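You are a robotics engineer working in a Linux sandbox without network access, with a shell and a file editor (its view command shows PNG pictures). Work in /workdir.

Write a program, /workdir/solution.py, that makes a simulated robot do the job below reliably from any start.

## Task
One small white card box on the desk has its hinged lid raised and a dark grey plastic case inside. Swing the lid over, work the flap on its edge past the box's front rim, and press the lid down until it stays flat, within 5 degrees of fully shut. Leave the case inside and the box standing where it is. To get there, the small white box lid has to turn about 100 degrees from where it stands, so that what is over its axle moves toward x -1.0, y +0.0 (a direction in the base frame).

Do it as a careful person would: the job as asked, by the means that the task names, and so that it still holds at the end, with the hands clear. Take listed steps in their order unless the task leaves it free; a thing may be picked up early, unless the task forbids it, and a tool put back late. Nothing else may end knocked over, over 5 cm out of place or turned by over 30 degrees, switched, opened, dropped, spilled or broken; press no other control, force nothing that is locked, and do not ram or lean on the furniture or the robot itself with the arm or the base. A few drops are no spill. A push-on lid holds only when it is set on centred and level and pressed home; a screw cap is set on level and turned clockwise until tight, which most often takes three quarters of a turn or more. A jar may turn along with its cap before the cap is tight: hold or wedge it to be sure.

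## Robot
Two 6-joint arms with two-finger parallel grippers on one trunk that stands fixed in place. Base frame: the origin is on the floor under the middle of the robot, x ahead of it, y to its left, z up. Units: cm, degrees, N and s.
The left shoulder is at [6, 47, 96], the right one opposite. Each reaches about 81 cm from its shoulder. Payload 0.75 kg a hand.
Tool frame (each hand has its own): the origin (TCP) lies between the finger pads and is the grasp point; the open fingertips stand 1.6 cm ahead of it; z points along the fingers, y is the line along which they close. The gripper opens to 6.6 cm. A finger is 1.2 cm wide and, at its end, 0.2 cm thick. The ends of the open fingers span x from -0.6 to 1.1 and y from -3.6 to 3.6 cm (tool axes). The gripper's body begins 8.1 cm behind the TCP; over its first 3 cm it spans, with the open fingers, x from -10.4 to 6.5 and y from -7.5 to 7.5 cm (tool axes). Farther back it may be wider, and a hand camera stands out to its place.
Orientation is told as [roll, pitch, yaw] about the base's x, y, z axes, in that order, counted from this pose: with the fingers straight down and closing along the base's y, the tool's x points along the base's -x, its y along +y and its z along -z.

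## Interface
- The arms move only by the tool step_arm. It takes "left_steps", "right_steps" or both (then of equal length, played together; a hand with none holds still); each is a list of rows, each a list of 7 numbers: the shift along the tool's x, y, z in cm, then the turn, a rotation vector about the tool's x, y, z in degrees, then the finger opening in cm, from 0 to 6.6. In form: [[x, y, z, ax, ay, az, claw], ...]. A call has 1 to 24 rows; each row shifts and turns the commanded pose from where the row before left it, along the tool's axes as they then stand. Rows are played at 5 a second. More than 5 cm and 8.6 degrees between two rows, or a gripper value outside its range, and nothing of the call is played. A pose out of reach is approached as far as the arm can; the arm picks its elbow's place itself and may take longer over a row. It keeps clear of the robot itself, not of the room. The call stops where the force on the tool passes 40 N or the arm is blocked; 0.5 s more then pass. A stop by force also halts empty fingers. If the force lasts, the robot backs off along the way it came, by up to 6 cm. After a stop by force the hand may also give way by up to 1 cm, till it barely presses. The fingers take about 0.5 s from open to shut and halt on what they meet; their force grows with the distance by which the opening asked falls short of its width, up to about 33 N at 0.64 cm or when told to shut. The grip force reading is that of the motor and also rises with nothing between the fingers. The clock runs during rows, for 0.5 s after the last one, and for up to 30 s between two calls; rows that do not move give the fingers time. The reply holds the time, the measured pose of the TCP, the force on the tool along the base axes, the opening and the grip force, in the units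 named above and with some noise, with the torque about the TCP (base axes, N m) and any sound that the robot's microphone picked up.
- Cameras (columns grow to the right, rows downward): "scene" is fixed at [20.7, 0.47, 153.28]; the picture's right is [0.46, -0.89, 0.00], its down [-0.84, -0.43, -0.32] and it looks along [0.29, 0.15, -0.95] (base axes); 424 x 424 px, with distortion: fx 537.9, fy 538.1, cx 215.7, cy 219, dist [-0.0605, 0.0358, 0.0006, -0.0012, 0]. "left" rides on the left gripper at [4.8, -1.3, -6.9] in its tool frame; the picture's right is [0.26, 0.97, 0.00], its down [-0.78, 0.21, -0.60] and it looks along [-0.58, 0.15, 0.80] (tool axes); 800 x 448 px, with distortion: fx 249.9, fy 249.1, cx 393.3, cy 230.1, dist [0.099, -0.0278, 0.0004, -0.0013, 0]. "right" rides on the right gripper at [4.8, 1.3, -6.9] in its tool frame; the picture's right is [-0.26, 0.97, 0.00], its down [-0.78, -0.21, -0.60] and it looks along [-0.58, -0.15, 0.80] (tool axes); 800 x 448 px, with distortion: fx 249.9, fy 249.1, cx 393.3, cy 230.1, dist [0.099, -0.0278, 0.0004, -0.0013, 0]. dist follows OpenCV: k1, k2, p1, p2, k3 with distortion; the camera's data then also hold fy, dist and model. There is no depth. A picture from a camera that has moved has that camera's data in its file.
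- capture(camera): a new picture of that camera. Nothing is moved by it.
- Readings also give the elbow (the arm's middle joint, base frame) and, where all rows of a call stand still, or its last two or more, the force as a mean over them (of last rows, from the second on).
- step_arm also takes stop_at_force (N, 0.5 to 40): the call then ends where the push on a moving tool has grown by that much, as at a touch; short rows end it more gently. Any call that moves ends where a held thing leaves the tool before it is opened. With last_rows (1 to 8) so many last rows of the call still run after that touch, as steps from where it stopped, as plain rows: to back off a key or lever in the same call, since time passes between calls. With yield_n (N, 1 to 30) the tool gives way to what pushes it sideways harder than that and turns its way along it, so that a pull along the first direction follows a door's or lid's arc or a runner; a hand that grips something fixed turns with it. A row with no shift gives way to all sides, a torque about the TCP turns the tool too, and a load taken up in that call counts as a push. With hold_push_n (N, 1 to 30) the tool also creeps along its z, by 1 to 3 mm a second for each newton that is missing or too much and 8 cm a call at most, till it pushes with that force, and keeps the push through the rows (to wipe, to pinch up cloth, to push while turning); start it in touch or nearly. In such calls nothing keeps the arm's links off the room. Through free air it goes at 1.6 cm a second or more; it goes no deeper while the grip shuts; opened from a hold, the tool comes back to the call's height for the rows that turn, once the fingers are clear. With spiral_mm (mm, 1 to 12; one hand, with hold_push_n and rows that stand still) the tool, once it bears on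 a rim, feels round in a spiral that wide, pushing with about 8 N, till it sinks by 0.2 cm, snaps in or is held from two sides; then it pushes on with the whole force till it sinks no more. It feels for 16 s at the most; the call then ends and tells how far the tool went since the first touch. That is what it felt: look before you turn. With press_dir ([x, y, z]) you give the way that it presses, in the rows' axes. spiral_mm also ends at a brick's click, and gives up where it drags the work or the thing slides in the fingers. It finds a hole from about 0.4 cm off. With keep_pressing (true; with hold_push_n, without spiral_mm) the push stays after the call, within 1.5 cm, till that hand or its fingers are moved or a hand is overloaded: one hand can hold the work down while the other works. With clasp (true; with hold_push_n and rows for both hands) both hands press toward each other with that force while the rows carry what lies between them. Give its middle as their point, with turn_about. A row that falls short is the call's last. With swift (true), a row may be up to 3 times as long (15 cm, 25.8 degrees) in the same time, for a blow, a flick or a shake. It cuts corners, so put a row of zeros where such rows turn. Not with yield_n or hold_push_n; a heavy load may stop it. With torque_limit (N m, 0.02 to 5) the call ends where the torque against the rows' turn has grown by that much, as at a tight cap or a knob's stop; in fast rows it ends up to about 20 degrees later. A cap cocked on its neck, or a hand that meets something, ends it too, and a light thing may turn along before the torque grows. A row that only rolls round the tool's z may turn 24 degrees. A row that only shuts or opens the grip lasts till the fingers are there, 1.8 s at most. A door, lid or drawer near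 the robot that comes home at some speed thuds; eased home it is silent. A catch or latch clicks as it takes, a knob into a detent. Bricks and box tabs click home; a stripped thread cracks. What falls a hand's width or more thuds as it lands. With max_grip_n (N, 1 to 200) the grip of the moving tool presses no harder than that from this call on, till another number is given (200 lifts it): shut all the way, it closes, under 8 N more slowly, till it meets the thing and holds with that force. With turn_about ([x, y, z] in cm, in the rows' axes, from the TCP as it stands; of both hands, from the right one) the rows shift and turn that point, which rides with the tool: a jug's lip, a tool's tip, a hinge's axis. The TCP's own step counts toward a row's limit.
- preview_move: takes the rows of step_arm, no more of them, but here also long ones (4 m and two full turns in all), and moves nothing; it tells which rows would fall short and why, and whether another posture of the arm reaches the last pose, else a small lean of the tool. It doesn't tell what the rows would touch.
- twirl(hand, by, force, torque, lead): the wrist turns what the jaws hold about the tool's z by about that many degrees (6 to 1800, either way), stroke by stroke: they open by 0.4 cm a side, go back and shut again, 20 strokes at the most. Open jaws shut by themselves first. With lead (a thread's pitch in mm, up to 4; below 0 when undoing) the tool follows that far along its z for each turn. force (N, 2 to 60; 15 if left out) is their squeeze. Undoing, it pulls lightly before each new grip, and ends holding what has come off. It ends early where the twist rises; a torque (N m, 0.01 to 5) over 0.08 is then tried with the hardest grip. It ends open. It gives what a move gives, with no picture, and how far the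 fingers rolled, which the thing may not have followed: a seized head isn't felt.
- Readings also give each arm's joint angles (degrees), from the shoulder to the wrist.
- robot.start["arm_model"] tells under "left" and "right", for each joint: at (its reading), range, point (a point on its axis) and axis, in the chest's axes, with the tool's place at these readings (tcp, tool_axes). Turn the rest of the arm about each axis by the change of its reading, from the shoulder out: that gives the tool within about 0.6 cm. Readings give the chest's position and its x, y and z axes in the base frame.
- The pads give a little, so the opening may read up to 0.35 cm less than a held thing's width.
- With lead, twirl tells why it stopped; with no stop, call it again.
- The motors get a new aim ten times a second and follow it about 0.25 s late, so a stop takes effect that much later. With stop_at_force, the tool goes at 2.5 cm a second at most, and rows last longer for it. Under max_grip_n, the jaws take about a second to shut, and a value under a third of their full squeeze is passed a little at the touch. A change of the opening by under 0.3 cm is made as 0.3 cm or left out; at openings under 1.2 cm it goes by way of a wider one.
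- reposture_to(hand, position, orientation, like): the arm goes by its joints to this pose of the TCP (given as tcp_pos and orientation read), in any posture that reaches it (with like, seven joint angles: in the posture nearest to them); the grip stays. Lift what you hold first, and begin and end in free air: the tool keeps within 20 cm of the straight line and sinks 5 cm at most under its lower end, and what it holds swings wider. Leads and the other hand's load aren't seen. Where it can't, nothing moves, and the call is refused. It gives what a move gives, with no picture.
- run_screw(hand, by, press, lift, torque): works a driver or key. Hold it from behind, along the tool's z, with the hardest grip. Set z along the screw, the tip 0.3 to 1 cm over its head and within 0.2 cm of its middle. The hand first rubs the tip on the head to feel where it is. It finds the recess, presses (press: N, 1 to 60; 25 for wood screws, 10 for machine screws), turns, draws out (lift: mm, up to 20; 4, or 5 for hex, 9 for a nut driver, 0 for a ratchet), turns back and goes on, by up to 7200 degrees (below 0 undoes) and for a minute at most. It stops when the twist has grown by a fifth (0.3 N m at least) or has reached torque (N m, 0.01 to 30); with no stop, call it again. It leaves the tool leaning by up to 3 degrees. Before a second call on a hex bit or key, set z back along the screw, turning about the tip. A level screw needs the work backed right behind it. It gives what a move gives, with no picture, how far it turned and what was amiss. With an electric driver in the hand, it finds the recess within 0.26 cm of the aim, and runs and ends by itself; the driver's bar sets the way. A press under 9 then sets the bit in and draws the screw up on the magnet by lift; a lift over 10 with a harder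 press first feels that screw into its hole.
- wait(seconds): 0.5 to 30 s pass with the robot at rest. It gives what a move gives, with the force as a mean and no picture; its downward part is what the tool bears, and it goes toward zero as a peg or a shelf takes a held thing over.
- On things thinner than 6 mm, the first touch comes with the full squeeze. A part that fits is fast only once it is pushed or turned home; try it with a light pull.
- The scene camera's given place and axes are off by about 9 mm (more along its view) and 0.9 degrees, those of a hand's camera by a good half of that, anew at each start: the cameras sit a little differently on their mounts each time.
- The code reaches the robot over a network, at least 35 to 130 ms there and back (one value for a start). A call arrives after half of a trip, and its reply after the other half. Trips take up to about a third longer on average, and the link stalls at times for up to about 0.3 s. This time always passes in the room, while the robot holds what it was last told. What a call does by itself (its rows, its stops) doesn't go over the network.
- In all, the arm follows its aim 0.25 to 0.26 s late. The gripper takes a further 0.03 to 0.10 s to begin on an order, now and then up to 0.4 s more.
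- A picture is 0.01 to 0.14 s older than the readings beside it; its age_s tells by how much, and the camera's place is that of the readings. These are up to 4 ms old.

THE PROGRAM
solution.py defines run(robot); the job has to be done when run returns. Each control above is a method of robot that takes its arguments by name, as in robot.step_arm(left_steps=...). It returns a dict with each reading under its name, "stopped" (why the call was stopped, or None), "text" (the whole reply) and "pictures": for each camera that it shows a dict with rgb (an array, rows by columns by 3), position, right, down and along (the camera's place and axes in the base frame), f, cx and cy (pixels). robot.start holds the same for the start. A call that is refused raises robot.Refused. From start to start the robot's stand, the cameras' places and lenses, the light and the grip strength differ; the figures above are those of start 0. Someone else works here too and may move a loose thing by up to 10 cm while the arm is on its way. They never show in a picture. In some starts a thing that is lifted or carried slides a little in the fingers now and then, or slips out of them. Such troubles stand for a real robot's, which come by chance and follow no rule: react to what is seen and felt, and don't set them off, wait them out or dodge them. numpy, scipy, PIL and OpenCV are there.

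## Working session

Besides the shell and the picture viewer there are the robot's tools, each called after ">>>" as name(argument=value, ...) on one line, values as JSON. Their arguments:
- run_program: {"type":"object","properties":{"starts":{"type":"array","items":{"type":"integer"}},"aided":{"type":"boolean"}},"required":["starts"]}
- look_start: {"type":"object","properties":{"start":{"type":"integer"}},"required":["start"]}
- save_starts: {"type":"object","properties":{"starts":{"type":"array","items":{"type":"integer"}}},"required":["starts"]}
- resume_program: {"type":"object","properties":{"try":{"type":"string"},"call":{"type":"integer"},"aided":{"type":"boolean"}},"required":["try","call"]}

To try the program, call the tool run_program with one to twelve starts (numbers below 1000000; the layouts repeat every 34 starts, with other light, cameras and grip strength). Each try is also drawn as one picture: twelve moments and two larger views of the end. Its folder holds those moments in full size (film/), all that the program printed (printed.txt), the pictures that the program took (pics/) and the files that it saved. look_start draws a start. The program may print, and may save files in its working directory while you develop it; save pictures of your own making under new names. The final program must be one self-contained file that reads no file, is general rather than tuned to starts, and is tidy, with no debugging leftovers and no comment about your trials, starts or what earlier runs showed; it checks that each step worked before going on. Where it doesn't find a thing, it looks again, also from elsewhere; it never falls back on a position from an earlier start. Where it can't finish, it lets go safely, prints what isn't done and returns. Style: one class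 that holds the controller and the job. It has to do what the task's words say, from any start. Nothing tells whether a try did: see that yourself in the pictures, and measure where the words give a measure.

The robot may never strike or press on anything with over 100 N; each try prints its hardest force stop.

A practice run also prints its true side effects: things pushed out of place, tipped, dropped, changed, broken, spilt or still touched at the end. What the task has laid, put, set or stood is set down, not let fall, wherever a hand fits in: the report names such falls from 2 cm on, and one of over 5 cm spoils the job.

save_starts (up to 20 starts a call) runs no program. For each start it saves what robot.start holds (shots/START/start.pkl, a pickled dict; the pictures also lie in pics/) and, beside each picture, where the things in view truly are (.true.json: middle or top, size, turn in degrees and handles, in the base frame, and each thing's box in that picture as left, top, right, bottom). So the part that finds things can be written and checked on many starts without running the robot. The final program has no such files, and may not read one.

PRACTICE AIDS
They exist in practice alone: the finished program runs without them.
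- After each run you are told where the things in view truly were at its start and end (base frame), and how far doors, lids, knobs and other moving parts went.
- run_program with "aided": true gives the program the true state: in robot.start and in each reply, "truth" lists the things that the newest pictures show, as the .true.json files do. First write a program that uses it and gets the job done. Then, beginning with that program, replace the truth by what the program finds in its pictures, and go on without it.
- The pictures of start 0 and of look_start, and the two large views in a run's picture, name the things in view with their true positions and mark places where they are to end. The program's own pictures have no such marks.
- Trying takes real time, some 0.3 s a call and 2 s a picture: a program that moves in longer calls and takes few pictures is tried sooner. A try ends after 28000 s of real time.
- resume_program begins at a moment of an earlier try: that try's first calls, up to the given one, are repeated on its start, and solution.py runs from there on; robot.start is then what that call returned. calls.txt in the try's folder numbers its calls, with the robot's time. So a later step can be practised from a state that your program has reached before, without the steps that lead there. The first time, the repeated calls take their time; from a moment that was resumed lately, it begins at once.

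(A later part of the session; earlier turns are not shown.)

View /tmp/m.png

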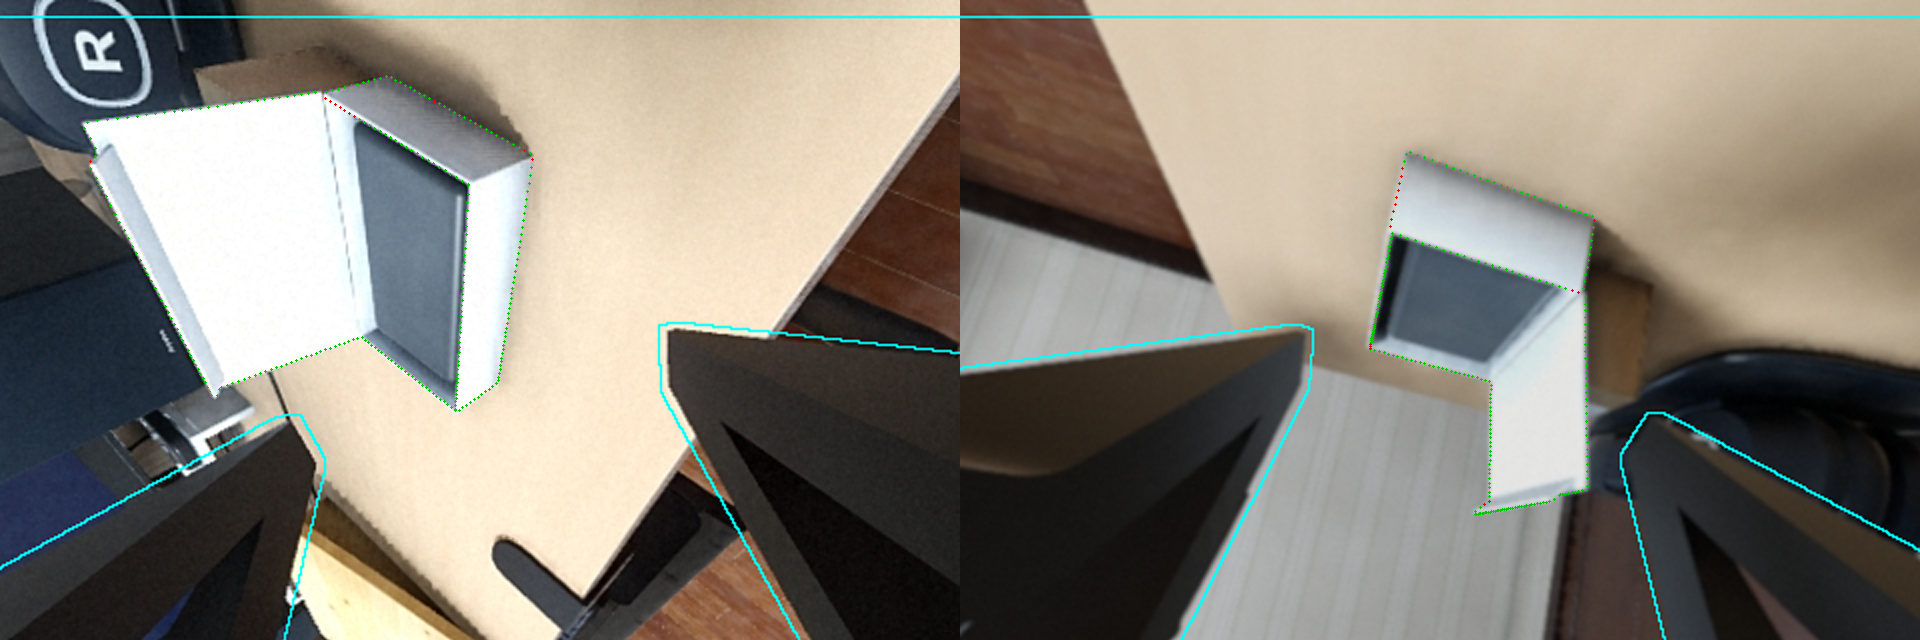

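```bash
cd /workdir && cat dev/s1.py
```

```text
"""Shut the small white card box: swing the lid over, tuck its flap in, press it flat.

The arms' readings are too coarse for a flap of one centimetre, so each hand steers by its own
camera, which sees both its fingertips and the edges of the box. The box is lighter than the
flap is stiff, so the left hand backs it while the right hand folds the flap.

Lengths are in cm, angles in degrees. The box frame has its origin under the middle of the box,
x toward the hinge, y to the left and z up.
"""
import itertools
from types import SimpleNamespace

import cv2
import numpy as np
from scipy.spatial.transform import Rotation

HALF = np.array([3.1, 4.6, 1.292])      # half sizes of the tray
RIM = 2 * HALF[2]
CARD = 0.1                              # thickness of the card
HINGE = np.array([3.13, 0.0, 2.652])
LID_LENGTH = 6.2
FOLD = (5.886, -0.066)                  # the flap's fold, along the lid and above it
FLAP_LENGTH, FLAP_HALF = 1.08, 4.14
RAISED, SPLAYED = 100.0, 36.6           # the raised lid; the free flap's lean out of square

# Points of a finger in tool axes, y counted outward from its pad.
TIP = np.array([0.33, 0.0, 1.5])
CORNER = np.array([0.82, 0.0, 1.5])     # the tip's corner on the camera's side
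FINGER_EDGES = np.array([[[0.68, 0, 1.5], [-0.02, 0, 1.5]],
                         [[-0.21, 0.01, 1.36], [-1.34, 0.31, -2.0]],
                         [[0.84, 0.24, 1.41], [1.46, 1.39, -1.5]]])
FINGER_HULLS = (np.array([[0.82, 0, 1.5], [0.82, 0.2, 1.5], [-0.16, 0, 1.5], [-2.6, 0.63, -5.6],
                          [1.9, 0, -3.5], [1.85, 2.1, -3.3], [0, 2.4, -5.8]]),
                np.array([[1.8, 0.1, -3.1], [1.8, 2.4, -3.1], [2.5, 0.1, -4.4], [2.5, 2.7, -4.4],
                          [2.5, 0.1, -6.2], [2.5, 2.7, -6.2], [0, 2.4, -5.8], [0, 0.1, -5.8]]))


# ---------------------------------------------------------------- geometry

def turn(vector):
    return Rotation.from_rotvec(np.asarray(vector, float), degrees=True).as_matrix()


def turn_vector(matrix):
    return Rotation.from_matrix(matrix).as_rotvec(degrees=True)


def heading(matrix):
    return np.degrees(np.arctan2(matrix[1, 0] - matrix[0, 1], matrix[0, 0] + matrix[1, 1]))


def aim(yaw, dip, roll=0.0):
    """Tool axes for fingers that point along yaw and dip under the level; unrolled, the camera is below."""
    return turn([0, 0, yaw]) @ turn([0, 90 + dip, 0]) @ turn([0, 0, roll])


def on_lid(lid, along, above=0.0, y=0.0):
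    """The point that lies so far from the hinge along the lid and so far above it."""
    return HINGE + turn([0, lid, 0]) @ [-along, y, above]


def on_flap(lid, splay, down, out=0.0, y=0.0):
    """The point that lies so far down the flap from its fold and so far out from it."""
    return on_lid(lid, *FOLD, y) + turn([0, lid + splay, 0]) @ [-out, 0, -down]


# ---------------------------------------------------------------- pictures

def camera_axes(pic):
    return Rotation.from_matrix(np.c_[pic["right"], pic["down"], pic["along"]]).as_matrix()


def project(pic, points):
    """Pixels of points given in the camera's axes."""
    z = np.maximum(points[..., 2], 1e-3)
    x, y = points[..., 0] / z, points[..., 1] / z
    r2 = np.minimum(x * x + y * y, 3.5)
    k1, k2, p1, p2, k3 = pic["dist"]
    gain = 1 + r2 * (k1 + r2 * (k2 + r2 * k3))
    return np.stack([pic["cx"] + pic["f"] * (x * gain + 2 * p1 * x * y + p2 * (r2 + 2 * x * x)),
                     pic["cy"] + pic["fy"] * (y * gain + p1 * (r2 + 2 * y * y) + 2 * p2 * x * y)], -1)


def blurred(pic, sigma):
    return cv2.GaussianBlur(pic["rgb"].astype(np.float32), (0, 0), sigma)


def sample(image, pixels):
    flat = np.clip(pixels, -9, 9999).reshape(-1, pixels.shape[-2], 2).astype(np.float32)
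    return cv2.remap(image, flat, None, cv2.INTER_LINEAR).reshape(*pixels.shape[:-1], -1)


def clear_view(pic):
    view = np.zeros(pic["rgb"].shape[:2], np.float32)
    view[5:-5, 5:-5] = 1
    return view


def coolness(colour):
    return (colour[..., 2] - colour[..., 0]) / (colour[..., 2] + colour[..., 0] + 20)


def finger_step(inner, outer):
    """How much a pair of colours looks like a dark finger before a lighter ground, 0 to 1."""
    a, b = inner.mean(-1), outer.mean(-1)
    return np.clip(4 * (b - a) / (b + a + 40) - 0.3, 0, 1) * np.clip((b - 80) / 40, 0, 1) * (a < 150)


def card_step(inner, outer):
    """How much a pair of colours looks like white card before a darker or warmer ground, 0 to 1."""
    a, b = inner.mean(-1), outer.mean(-1)
    step = np.hypot(8 * np.maximum(coolness(inner) - coolness(outer), 0),
                    6 * np.maximum(a - b, 0) / (a + b + 40))
    return np.tanh(step) * np.clip((a - 50) / 50, 0, 1) * np.clip((coolness(inner) + 0.14) / 0.08, 0, 1)


def edge_normals(see, points, along, outward):
    """Pixels of edge points, and the edges' outward normals in the picture."""
    pixels = see(points)
    normals = (see(points + 0.01 * along) - pixels)[:, ::-1] * [-1, 1]
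    normals /= np.linalg.norm(normals, axis=1, keepdims=True) + 1e-12
    side = (normals * (see(points + 0.01 * outward) - pixels)).sum(1, keepdims=True)
    return pixels, normals * np.sign(side)


def nearest_edges(image, pixels, normals, reach, step):
    """Where the picture's edges cross the normals, and how strong they are."""
    offsets = np.arange(-reach - 2, reach + 2.01, 0.5)
    colours = sample(image, pixels[:, None] + offsets[None, :, None] * normals[:, None])
    slope = np.linalg.norm(colours[:, 5:-3] - colours[:, 3:-5], axis=-1)
    offsets = offsets[4:-4]
    peak = np.zeros(slope.shape, bool)
    peak[:, 1:-1] = (slope[:, 1:-1] >= slope[:, :-2]) & (slope[:, 1:-1] > slope[:, 2:])
    strength = step(colours[:, :-8], colours[:, 8:]) * np.tanh(slope / 12) * peak
    best = np.clip((strength * np.exp(-(offsets / reach) ** 2)).argmax(1), 1, len(offsets) - 2)
    rows = np.arange(len(pixels))
    a, b, c = slope[rows, best - 1], slope[rows, best], slope[rows, best + 1]
    found = offsets[best] + 0.5 * np.clip(0.5 * (a - c) / np.minimum(a - 2 * b + c, -1e-6), -1, 1)
    return pixels + found[:, None] * normals, strength[rows, best]


def adjust(model, x, prior, spread, targets, normals, weights, scale):
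    """Robust least squares: the parameters that bring the model's pixels onto the edges, and the misses."""
    def misses(x):
        return ((model(x) - targets) * normals).sum(1)

    for _ in range(3):
        miss = misses(x)
        jac = np.stack([(misses(x + 1e-3 * e) - miss) / 1e-3 for e in np.eye(len(x))], 1)
        w = weights / (1 + (miss / scale) ** 2) ** 2 / scale ** 2
        x = x - np.linalg.solve(jac.T @ (jac * w[:, None]) + np.diag(spread ** -2.0),
                                jac.T @ (w * miss) + (x - prior) / spread ** 2)
    return x, misses(x)


# ---------------------------------------------------------------- the fingers in their camera

def finger_point(point, side, width):
    return point * [1, side, 1] + [0, side * width / 2, 0]


def fit_fingers(pic, eye, axes, width):
    """The camera's place and axes in the tool frame, from the open fingers' outline; None if it is unclear."""
    points, along, outward, labels = [], [], [], []
    for label, (side, (k, count)) in enumerate(itertools.product((-1, 1), enumerate((8, 20, 20)))):
        ends = finger_point(FINGER_EDGES[k], side, width)
        points.append(np.linspace(*ends, count))
        along.append(np.tile(ends[1] - ends[0], (count, 1)))
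        outward.append(points[-1] - finger_point(np.array([0.3, 0.2, -1.0]), side, width))
        labels += [label] * count
    points, along, outward = np.vstack(points), np.vstack(along), np.vstack(outward)

    def see(x, p=points):
        return project(pic, (p - eye - x[:3]) @ turn(x[3:]) @ axes)

    x, spread = np.zeros(6), np.full(6, 0.5)
    normals = edge_normals(lambda p: see(x, p), points, along, outward)[1]
    shifts = np.array(list(itertools.product(np.arange(-1.4, 1.41, 0.14), repeat=3)))
    pixels, image = project(pic, (points - eye - shifts[:, None]) @ axes), blurred(pic, 1.5)
    score = finger_step(sample(image, pixels - 3 * normals), sample(image, pixels + 3 * normals))
    x[:3] = shifts[score.sum(1).argmax()]
    image = blurred(pic, 0.7)
    for reach in (8, 6, 4, 3):
        pixels, normals = edge_normals(lambda p: see(x, p), points, along, outward)
        targets, strength = nearest_edges(image, pixels, normals, reach, finger_step)
        x, miss = adjust(see, x, np.zeros(6), spread, targets, normals, 3 * strength, reach / 3)
    hits = np.bincount(labels, (np.abs(miss) < 1) & (strength > 0.2)).reshape(2, 3)
    fit_fingers.dbg = hits
    if (hits < [4, 6, 10]).any():
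        return None
    return eye + x[:3], turn(x[3:]) @ axes


def view_past_fingers(pic, eye, axes, width):
    view = clear_view(pic)
    for side, hull in itertools.product((-1, 1), FINGER_HULLS):
        outline = project(pic, (finger_point(hull, side, width) - eye) @ axes)
        cv2.fillConvexPoly(view, cv2.convexHull(np.clip(outline, -3000, 3000).round().astype(np.int32)), 0)
    return cv2.erode(view, np.ones((7, 7), np.uint8))


# ---------------------------------------------------------------- the box in a camera

def box_parts(lid, splay):
    """Middle, axes and half sizes of the tray, the lid and the flap."""
    return [(np.array([0, 0, HALF[2]]), np.eye(3), HALF),
            (on_lid(lid, LID_LENGTH / 2), turn([0, lid, 0]), np.array([LID_LENGTH / 2, HALF[1], 0.06])),
            (on_flap(lid, splay, FLAP_LENGTH / 2), turn([0, lid + splay, 0]),
             np.array([0.06, FLAP_HALF, FLAP_LENGTH / 2]))]


def ray_entry(part, eye, points):
    """At what share of the way to each point the line of sight enters a part, and across which axis."""
    middle, axes, half = part
    origin, ray = (eye - middle) @ axes, (points - eye) @ axes + 1e-9
    first, second = (-half - origin) / ray, (half - origin) / ray
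    near = np.minimum(first, second)
    hit = (near.max(1) < np.maximum(first, second).min(1)) & (near.max(1) > 0)
    return np.where(hit, near.max(1), np.inf), near.argmax(1)


def box_edges(eye, lid, splay):
    """Points on the edges at which the eye sees card before something else."""
    parts, found = box_parts(lid, splay), []
    for index, (middle, axes, half) in enumerate(parts):
        local_eye = (eye - middle) @ axes
        for k, sign_a, sign_b in itertools.product(range(3), (-1, 1), (-1, 1)):
            a, b, count = (k + 1) % 3, (k + 2) % 3, int(2 * half[k] / 0.22)
            if count < 2:
                continue
            local = np.zeros((count, 3))
            local[:, k] = ((np.arange(count) + 0.5) / count * 2 - 1) * half[k]
            local[:, a], local[:, b] = sign_a * half[a], sign_b * half[b]
            # A rim stands out against the dark inside, unless the wall's inner face shows.
            rim = (index == 0 and k != 2 and local[0, 2] > 0 and local_eye[2] > half[2]
                   and half[1 - k] - local_eye[1 - k] * np.sign(local[0, 1 - k]) < 0.3 * (local_eye[2] - half[2]))
            outline = (sign_a * local_eye[a] > half[a]) != (sign_b * local_eye[b] > half[b])
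            at_hinge = k == 1 and local[0, 0] > 0 and (index == 1 or (index == 0 and local[0, 2] > 0))
            if at_hinge or not (rim or outline):
                continue
            away = local @ axes.T
            if rim:
                away = np.zeros((count, 3))
                away[:, 1 - k] = -np.sign(local[0, 1 - k])
                local = local + CARD * away
            points = middle + local @ axes.T
            outward = np.cross(axes[:, k], points - eye)
            outward *= (np.sign((outward * away).sum(1)) / np.linalg.norm(outward, axis=1))[:, None]
            shown = np.ones(count, bool)
            for other in {0, 1, 2} - {index}:
                shown &= ray_entry(parts[other], eye, points)[0] > 1 - 0.12 / np.linalg.norm(eye - middle)
                beside, face = ray_entry(parts[other], eye, points + 0.1 * outward)
                shown &= np.isinf(beside) | ((other == 0) & (face == 2))
            found.append(np.c_[np.full(count, index), local, np.tile(axes[:, k], (count, 1)), outward][shown])
    found = np.vstack(found)
    return SimpleNamespace(part=found[:, 0].astype(int), local=found[:, 1:4], along=found[:, 4:7],
                           outward=found[:, 7:])


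def edge_points(edges, lid, splay):
    middles, axes, _ = (np.array(v)[edges.part] for v in zip(*box_parts(lid, splay)))
    return middles + np.einsum("nij,nj->ni", axes, edges.local)


def fit_box(pic, view, guesses, spread, search):
    """Lay the box's edges on a picture.

    Each guess is (eye, axes, lid, splay), with the camera in the box frame; the one that suits
    best when shifted by up to `search` pixels is refined. `spread` is the doubt in the box's
    shift, its turn, the lid and the splay.
    """
    gap = 2.5 + search / 35
    steps = np.arange(-int(search / gap * 1.3), int(search / gap * 1.3) + 1) * gap / 1.3
    shifts = np.array(list(itertools.product(steps, steps)))
    image, best = blurred(pic, gap / 2), (-np.inf,)
    for guess in guesses:
        eye, axes, lid, splay = guess
        edges = box_edges(eye, lid, splay)
        pixels, normals = edge_normals(lambda p: project(pic, (p - eye) @ axes),
                                       edge_points(edges, lid, splay), edges.along, edges.outward)
        tried, across = pixels[::2] + shifts[:, None], gap * normals[::2]
        score = card_step(sample(image, tried - across), sample(image, tried + across)) - 0.3
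        score = (score * sample(view, tried)[..., 0]).sum(1) - 2 * (shifts ** 2).sum(1) / search ** 2
        if score.max() > best[0]:
            best = score.max(), guess, edges, pixels + shifts[score.argmax()], normals
    _, (eye, axes, lid, splay), edges, targets, normals = best

    def camera(x):
        return turn(x[3:6]) @ eye + x[:3], turn(x[3:6]) @ axes

    def see(x, points=None):
        place, frame = camera(x)
        return project(pic, ((edge_points(edges, x[6], x[7]) if points is None else points) - place) @ frame)

    prior, spread = np.r_[np.zeros(6), lid, splay], np.array(spread, float)
    x = adjust(see, prior, prior, spread * np.r_[np.ones(6), 0.01, 0.01], targets, normals,
               sample(view, targets)[:, 0] * 100 + 1, 60.0)[0]
    image = blurred(pic, 0.7)
    for reach in (10, 8, 6, 5, 4, 3):
        edges = box_edges(camera(x)[0], x[6], x[7])
        pixels, normals = edge_normals(lambda p: see(x, p), edge_points(edges, x[6], x[7]),
                                       edges.along, edges.outward)
        targets, strength = nearest_edges(image, pixels, normals, reach, card_step)
        shown = sample(view, pixels)[:, 0] * sample(view, targets)[:, 0] > 0.5
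        x, miss = adjust(see, x, prior, spread, targets, normals, strength * shown, reach / 3)
    hit = (np.abs(miss) < 1) & (strength > 0.2) & shown
    place, frame = camera(x)
    return SimpleNamespace(eye=place, axes=frame, lid=x[6], splay=x[7],
                           hits=np.bincount(edges.part, hit, 3), shown=np.bincount(edges.part, shown, 3),
                           dbg=(pixels, shown, hit))


def open_trays(pic):
    """Place and heading, in the base frame, of each dark oblong that could be the open tray seen from above."""
    image, found = blurred(pic, 0.6), []
    matrix = np.array([[pic["f"], 0, pic["cx"]], [0, pic["fy"], pic["cy"]], [0, 0, 1]])
    for limit in (130, 105, 155, 80):
        dark = ((image.mean(-1) < limit) & (coolness(image) > -0.06)).astype(np.uint8)
        dark = cv2.morphologyEx(dark, cv2.MORPH_OPEN, np.ones((5, 5), np.uint8))
        for outline in cv2.findContours(dark, cv2.RETR_EXTERNAL, cv2.CHAIN_APPROX_NONE)[0]:
            if cv2.contourArea(outline) < 250:
                continue
            rays = cv2.undistortPoints(outline.astype(float), matrix, np.asarray(pic["dist"], float))[:, 0]
            rays = np.c_[rays, np.ones(len(rays))] @ camera_axes(pic).T
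            if rays[:, 2].max() > -0.3:
                continue
            flat = (rays[:, :2] / -rays[:, 2:]).astype(np.float32)
            middle, size, angle = cv2.minAreaRect(flat)
            yaw = (angle + (90 if size[0] > size[1] else 0) + 90) % 180 - 90
            drop = np.sqrt(8.6 * 5.5 / (size[0] * size[1]))
            place = pic["position"] + drop * np.r_[middle, -1] - [0, 0, RIM]
            if (1.25 < max(size) / min(size) < 2.1 and cv2.contourArea(flat) > 0.75 * size[0] * size[1]
                    and 20 < place[0] < 75 and abs(place[1]) < 40 and 50 < place[2] < 92
                    and all(np.linalg.norm(place[:2] - other[:2]) > 3 for other, _ in found)):
                found.append((place, yaw))
    return found
```

```bash
cd /workdir && cat dev/s2.py && cat dev/dbg.py && cat dev/x1.py && cat dev/dv.py && cat dev/mk.sh
```

```text
# ---------------------------------------------------------------- the controller and the job

class Setback(Exception):
    """A step did not come off."""


class BoxCloser:
    BACKER = aim(-90, 48)               # left fingers: from the left, down at the box
    TUCKER = aim(25, 45, -90)           # right fingers: from the front, one above the other
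    TUCK_WIDTH = 3.0
    TUCK_Y = 3.1                        # the flap is pushed nearly in line with the backing finger
    TUCK_LID = 19.0

    def __init__(self, robot):
        self.robot, self.reading = robot, robot.start
        self.left, self.right = self.make_hand("left"), self.make_hand("right")
        self.yaw, self.lid, self.splay = 0.0, RAISED, SPLAYED

    # ------------------------------------------------------------ arms

    def make_hand(self, name):
        start = self.robot.start
        model, pic = start["arm_model"][name], start["pictures"][name]
        free = [i for i, (low, high) in enumerate(model["range"]) if high > low]
        chest, base = np.array(start["chest axes"]).T, np.array(start["chest position"])
        axes = np.array(model["axis"])[free] @ chest.T
        hand = SimpleNamespace(
            name=name, free=free, zero=np.array(model["at"])[free], limits=np.array(model["range"])[free],
            pivots=np.array(model["point"])[free] @ chest.T + base,
            pins=axes / np.linalg.norm(axes, axis=1, keepdims=True), tcp=chest @ model["tcp"] + base,
            tool=Rotation.from_matrix(chest @ np.array(model["tool_axes"]).T).as_matrix(),
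            lag_up=np.array([-0.13, -0.68, -0.38, 0, -0.12, 0]), lag_down=np.array([0.13, 1.45, 0.38, 0, 0.36, 0]),
            width=float(np.clip(start[name + "_gripper_width"], 0, 6.6)), calibrated=False,
            origin=np.zeros(3), frame=np.eye(3), skew=np.eye(3))
        tcp, hand.attitude = hand.order = self.read_pose(hand)
        hand.home, hand.order_joints = hand.order, self.joints(hand)
        hand.eye, hand.camera = (pic["position"] - tcp) @ hand.attitude, hand.attitude.T @ camera_axes(pic)
        return hand

    def read_pose(self, hand):
        angles = Rotation.from_euler("xyz", self.reading[hand.name + "_orientation"], degrees=True)
        return np.array(self.reading[hand.name + "_tcp_pos"], float), angles.as_matrix() @ np.diag([-1.0, 1, -1])

    def joints(self, hand):
        return self.inverse(hand, *self.read_pose(hand),
                            np.array(self.reading[hand.name + "_joint angles"])[hand.free])[0]

    @staticmethod
    def forward(hand, joints):
        """TCP, tool axes and Jacobian at the given joint angles."""
        spin, shift, pivots, pins = np.eye(3), np.zeros(3), [], []
        for pivot, pin, angle in zip(hand.pivots, hand.pins, joints - hand.zero):
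            pivots.append(spin @ pivot + shift)
            pins.append(spin @ pin)
            step = turn(pins[-1] * angle)
            spin, shift = step @ spin, step @ (shift - pivots[-1]) + pivots[-1]
        tcp = spin @ hand.tcp + shift
        return tcp, spin @ hand.tool, np.vstack([np.radians(np.cross(pins, tcp - np.array(pivots))).T,
                                                 np.transpose(pins)])

    def inverse(self, hand, tcp, axes, joints):
        """The nearest joint angles for a pose, and whether they reach it."""
        for _ in range(40):
            at, frame, jac = self.forward(hand, joints)
            error = np.r_[tcp - at, turn_vector(axes @ frame.T)]
            if np.abs(error).max() < 1e-3:
                break
            step = np.linalg.solve(jac.T @ jac + 1e-4 * np.eye(6), jac.T @ error)
            joints = np.clip(joints + step * min(1, 15 / np.abs(step).max()), *hand.limits.T)
        return joints, np.abs(error).max() < 0.05

    def travel(self, hand, tips, attitude, pace):
        """Take the fingertips through places in the base frame, as the arm reads them.

        Each joint trails its order by its friction, so the order leads by what was last seen of that.
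        """
        joints, path = self.joints(hand), []
        tcp, axes = self.read_pose(hand)
        tip = tcp + axes @ TIP
        for goal in tips:
            twist = turn_vector(axes.T @ attitude)
            count = int(max(np.linalg.norm(goal - tip) / pace, np.linalg.norm(twist) / 6)) + 1
            for share in np.arange(1, count + 1) / count:
                frame = axes @ turn(twist * share)
                angles, reached = self.inverse(hand, tip + (goal - tip) * share - frame @ TIP, frame,
                                               path[-1] if path else joints)
                if not reached:
                    raise Setback(f"the {hand.name} hand does not reach the box")
                path.append(angles)
            tip, axes = goal, attitude
        rows, sense = [], np.zeros(6)
        for angles in path:
            moves = np.abs(angles - joints) > 0.04
            sense = np.where(moves, np.sign(angles - joints), sense)
            lag = np.where(sense > 0, hand.lag_up, hand.lag_down)
            hand.order_joints = np.where(moves | (lag == 0), angles - lag, hand.order_joints)
            joints = np.where(moves, angles, joints)
            rows += self.rows_to(hand, *self.forward(hand, hand.order_joints)[:2])
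        hand.attitude = attitude
        for first in range(0, len(rows), 24):
            self.reading = self.robot.step_arm(**{hand.name + "_steps": rows[first:first + 24]})
            if self.reading["stopped"]:
                hand.order, hand.order_joints = self.read_pose(hand), self.joints(hand)
                return False
        seen = self.joints(hand) - hand.order_joints
        for lag, side in ((hand.lag_up, 1), (hand.lag_down, -1)):
            lag += (sense == side) * np.array([0.3, 0.6, 0.3, 0, 0.3, 0]) * np.clip(seen - lag, -0.6, 0.6)
        return True

    @staticmethod
    def rows_to(hand, tcp, axes):
        (start, frame), hand.order = hand.order, (tcp, axes)
        twist = turn_vector(frame.T @ axes)
        count = int(max(np.linalg.norm(tcp - start) / 4.8, np.linalg.norm(twist) / 8.4)) + 1
        return [np.r_[(tcp - start) @ frame @ turn(twist * k / count) / count, twist / count, hand.width].tolist()
                for k in range(count)]

    def where(self, hand, point=TIP):
        """A point of the hand, and the hand's axes, in the box frame."""
        tcp, axes = self.read_pose(hand)
        true_axes = hand.skew.T @ axes
        return (tcp + axes @ TIP - hand.origin) @ hand.frame + true_axes @ (point - TIP), true_axes

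    def move(self, hand, *places, axes=None, point=TIP, pace=1.0):
        """Take a point of the hand through places in the box frame."""
        attitude = hand.attitude if axes is None else hand.skew @ axes
        offset = hand.skew.T @ attitude @ (point - TIP)
        return self.travel(hand, [hand.origin + hand.frame @ (place - offset) for place in places], attitude, pace)

    def set_width(self, hand, width):
        hand.width = width
        self.reading = self.robot.step_arm(**{hand.name + "_steps": [[0.0] * 6 + [width]] * 2})

    # ------------------------------------------------------------ looking

    def capture(self, camera):
        return self.robot.capture(camera=camera)["pictures"][camera]

    def find_box(self):
        pic, best = self.capture("scene"), None
        for place, yaw in open_trays(pic):
            frame = turn([0, 0, yaw])
            fit = SimpleNamespace(eye=(pic["position"] - place) @ frame, axes=frame.T @ camera_axes(pic))
            for _ in range(2):
                fit = fit_box(pic, clear_view(pic), [(fit.eye, fit.axes, self.lid, self.splay)],
                              [2, 2, 4, 1, 1, 5, 8, 1], 8)
            fit.share = fit.hits.sum() / max(fit.shown.sum(), 200)
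            if fit.share > 0.6 and (best is None or fit.share > best.share):
                best = fit
        if best is None:
            raise Setback("the box was not found")
        frame = camera_axes(pic) @ best.axes.T
        self.yaw = heading(frame)
        for hand in (self.left, self.right):
            hand.origin, hand.frame = pic["position"] - frame @ best.eye, turn([0, 0, self.yaw])
            hand.skew = hand.frame

    def calibrate(self, hand, place, axes):
        """Find how the camera sits to the open fingers. They stay dark while the desk passes behind them."""
        lightest = self.robot.start["pictures"][hand.name]["rgb"]
        for shift in ([0, 0, 0], [-3, 3, 0], [-3, -3, 2], [2, 4, 2], [0, -5, 3]):
            self.move(hand, np.add(place, shift), axes=axes, pace=3)
            pic = self.capture(hand.name)
            lightest = np.maximum(lightest, pic["rgb"])
            mount = fit_fingers({**pic, "rgb": lightest}, hand.eye, hand.camera,
                                self.reading[hand.name + "_gripper_width"])
            print('   fingers', fit_fingers.dbg.ravel(), mount and mount[0].round(2))
            if mount:
                (hand.eye, hand.camera), hand.calibrated = mount, True
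                return
        raise Setback(f"the {hand.name} camera does not show its fingertips clearly")

    def look(self, hand, afresh=False, lids=None, splays=None):
        """Measure where the hand is from the box, and how lid and flap stand."""
        pic, width = self.capture(hand.name), self.reading[hand.name + "_gripper_width"]
        eye, axes = self.where(hand, hand.eye)
        axes, view = axes @ hand.camera, view_past_fingers(pic, hand.eye, hand.camera, width)
        states = list(itertools.product([self.lid] if lids is None else lids,
                                        [self.splay] if splays is None else splays))
        if afresh:
            guesses = [(eye * scale, turn(eye / np.linalg.norm(eye) * roll) @ axes, *state)
                       for scale in (0.9, 1, 1.1) for roll in (-5, 0, 5) for state in states]
            fit = self.fit(pic, view, guesses, [3, 3, 3, 8, 8, 8, 4, 3], 80)
            fit = self.fit(pic, view, [(fit.eye, fit.axes, fit.lid, fit.splay)], [1, 1, 1, 4, 4, 4, 4, 3], 10)
        else:
            fit = self.fit(pic, view, [(eye, axes, *state) for state in states],
                           [0.4, 0.4, 0.4, 0.5, 0.5, 2, 3, 5], 16)
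        if fit.hits[0] < 40 or fit.hits.sum() < 0.5 * fit.shown.sum():
            return None
        true_axes = fit.axes @ hand.camera.T
        tcp, axes = self.read_pose(hand)
        hand.skew = axes @ true_axes.T
        hand.frame = turn([0, 0, np.clip(self.yaw, heading(hand.skew) - 7, heading(hand.skew) + 7)])
        hand.origin = tcp + axes @ TIP - hand.frame @ (fit.eye - true_axes @ (hand.eye - TIP))
        self.lid, self.splay = fit.lid, fit.splay
        return fit

    fit = staticmethod(fit_box)


class Dbg(BoxCloser):
    n=0; T={}
    def capture(self,camera):
        d=self.robot.capture(camera=camera); self.T=things(d.get('truth')); self.cam=camera
        return d['pictures'][camera]
    def fit(self,*a):
        f=fit_box(*a); self.n+=1; self.lastfit=f
        pickle.dump(({k:v for k,v in a[0].items()},a[1]>0.5,*a[2:],{k:v for k,v in self.T.items() if 'white' in k}),open(f'fit_{self.n:03d}.pkl','wb'))
        cv2.imwrite(f'fit_{self.n:03d}.jpg',draw(a[0],f,2,a[1]))
        return f
    def tell(self):
        T=self.T; b=T.get('small white box',{});l=T.get('small white box lid',{});f=T.get('small white box tuck flap',{})
        return f"TRUE {b.get('centre')} {b.get('yaw')} lid {l.get('now')} splay {-f.get('now',np.nan)}" if T else ''
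    def look(self,hand,*a,**k):
        p0=self.where(hand)[0]; r=super().look(hand,*a,**k); f=getattr(self,'lastfit',None); p=self.where(hand)[0]
        print(f"  look#{self.n} {hand.name[0]}",'ok ' if r else 'BAD',*((f"lid {f.lid:.1f} splay {f.splay:.0f}",f.hits.astype(int),f.shown.astype(int)) if f else ()),'tip',p.round(2),'d',(p-p0).round(2),'skew',turn_vector(hand.skew).round(1),self.tell())
        return r
    def move(self,hand,*places,point=TIP,**k):
        r=super().move(hand,*places,point=point,**k)
        snd=[l for l in self.reading['text'].split('\n') if any(w in l.lower() for w in('sound','heard','click','micro'))]
        print(f"t={self.reading['t']:.1f} {hand.name[0]} ->",np.round(places[-1],2),'err',(self.where(hand,point)[0]-places[-1]).round(2),'F',self.reading[hand.name+'_force'],self.reading['stopped'] or '',snd or '')
        return r

def run(robot):
    s=Dbg(robot); L,R=s.left,s.right; A=np.array
    s.find_box(); print(L.origin.round(1),s.yaw,s.tell())
    s.calibrate(R,[-9,-3,12],aim(25,66,-90))
    s.move(R,A([-8,-3.5,7.]),axes=s.TUCKER,pace=2); assert s.look(R,afresh=True)
    s.calibrate(L,[-3,16,12],aim(-80,66))
    s.move(L,A([0,10,7.]),axes=s.BACKER,pace=2); assert s.look(L,afresh=True)
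    s.set_width(L,0.)
    s.move(L,A([5,8,6.5]),axes=s.BACKER,pace=2); s.look(L)
    s.move(L,A([6.3,6.5,7.7]),A([6.3,3,7.7]),point=CORNER)
    s.move(L,*[on_lid(a,5.2,0.3,3) for a in range(110,34,-5)],point=CORNER,pace=0.5)
    s.lid=35; s.look(L,lids=range(10,50,4)); s.look(R,lids=range(10,50,4))
    s.move(L,on_lid(28,5.2,0.1,3),on_lid(s.TUCK_LID,5.2,0.1,3),point=CORNER,pace=0.25)
    s.look(L,lids=range(10,36,3))
    s.move(L,A([0,4,6.]),A([4.3,6.5,4]),A([4.4,6,1.5]),pace=1.5); s.look(L,lids=range(10,30,3))
    s.move(L,A([4.3,3.9,1.4]),pace=.7); s.look(L)
    s.move(L,A([3.9,3.9,1.4]),pace=.3); s.look(L)
    s.look(R)
    s.set_width(R,s.TUCK_WIDTH); P=finger_point(CORNER,1,s.TUCK_WIDTH)
    s.move(R,A([-5.5,0.5,5.5]),axes=s.TUCKER,point=P); s.look(R)
    s.move(R,on_flap(s.lid,SPLAYED,0.55,0.06,s.TUCK_Y)+[-1,0,0.3],point=P); s.look(R); s.look(L)
    lid=s.lid
    s.move(R,on_flap(lid,SPLAYED,0.55,0.25,s.TUCK_Y),point=P,pace=.3); s.look(R)
    for sp in (30,15,0,-10):
        s.move(R,on_flap(lid,sp,0.55,0.06,s.TUCK_Y),point=P,pace=.1); s.look(R,splays=[sp,sp+12]); print('    P',s.where(R,P)[0].round(2)); s.look(L)
    for a in (15,12,10,8.5,7.5):
        s.lid=a
        s.move(R,on_flap(a,-10,0.55,0.06,s.TUCK_Y),point=P,pace=.1); s.look(R,lids=[a,a+3]); print('    P',s.where(R,P)[0].round(2)); s.look(L)
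    s.move(R,s.where(R,P)[0]+[-0.8,0,0],point=P,pace=.2); s.look(R,splays=[0,SPLAYED]); s.look(L)
    s.move(R,A([-4.5,0,5]),point=P); s.look(R,splays=[0,SPLAYED])
    s.move(R,A([-2.3,0,4.5]),point=P); s.look(R)
    for z in (3.2,2.9,2.7,2.5,2.3):
        s.move(R,A([-2.3,0,z]),point=P,pace=.2); s.look(L,lids=[0,3,6]); s.look(R)
    s.move(R,A([-3,0,5]),A([-6,-2,7]),point=P); s.look(R)
    s.move(L,A([4.3,4.2,1.5]),A([4.3,7,3]),A([-2,8,5])); s.look(L)
import pickle, json
def draw(pic,fit,s=2,view=None):
    im=pic['rgb'][...,::-1].copy()
    if view is not None: im[cv2.morphologyEx(view,cv2.MORPH_GRADIENT,np.ones((2,2)))>0]=(255,255,0)
    im=cv2.resize(im,None,fx=s,fy=s,interpolation=cv2.INTER_CUBIC)
    if fit is not None:
      for p,ok,g in zip(*fit.dbg):
        if np.abs(p).max()<3000: cv2.circle(im,tuple(np.round((p+0.5)*s-0.5).astype(int)),1,(0,200,0) if g else (0,0,255) if ok else (255,0,255),-1)
    return im
def loadpic(f):
    p=json.load(open(f.replace('.png','.json'))); p={k:np.array(v) if isinstance(v,list) else v for k,v in p.items()}
    p['rgb']=cv2.imread(f)[...,::-1].copy(); return p
def grid(ims,c,out='/tmp/m.png'):
    ims=list(ims)
    while len(ims)%c: ims.append(ims[0]*0)
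    cv2.imwrite(out,np.vstack([np.hstack(ims[i:i+c]) for i in range(0,len(ims),c)]))
def things(t):
    if t is None: return {}
    if isinstance(t,dict): t=t.get('things',t)
    return {a['name']:a for a in t}
#!/bin/bash
cd /workdir/dev; cat "$@" > /workdir/solution.py; python3 -m py_compile /workdir/solution.py
```

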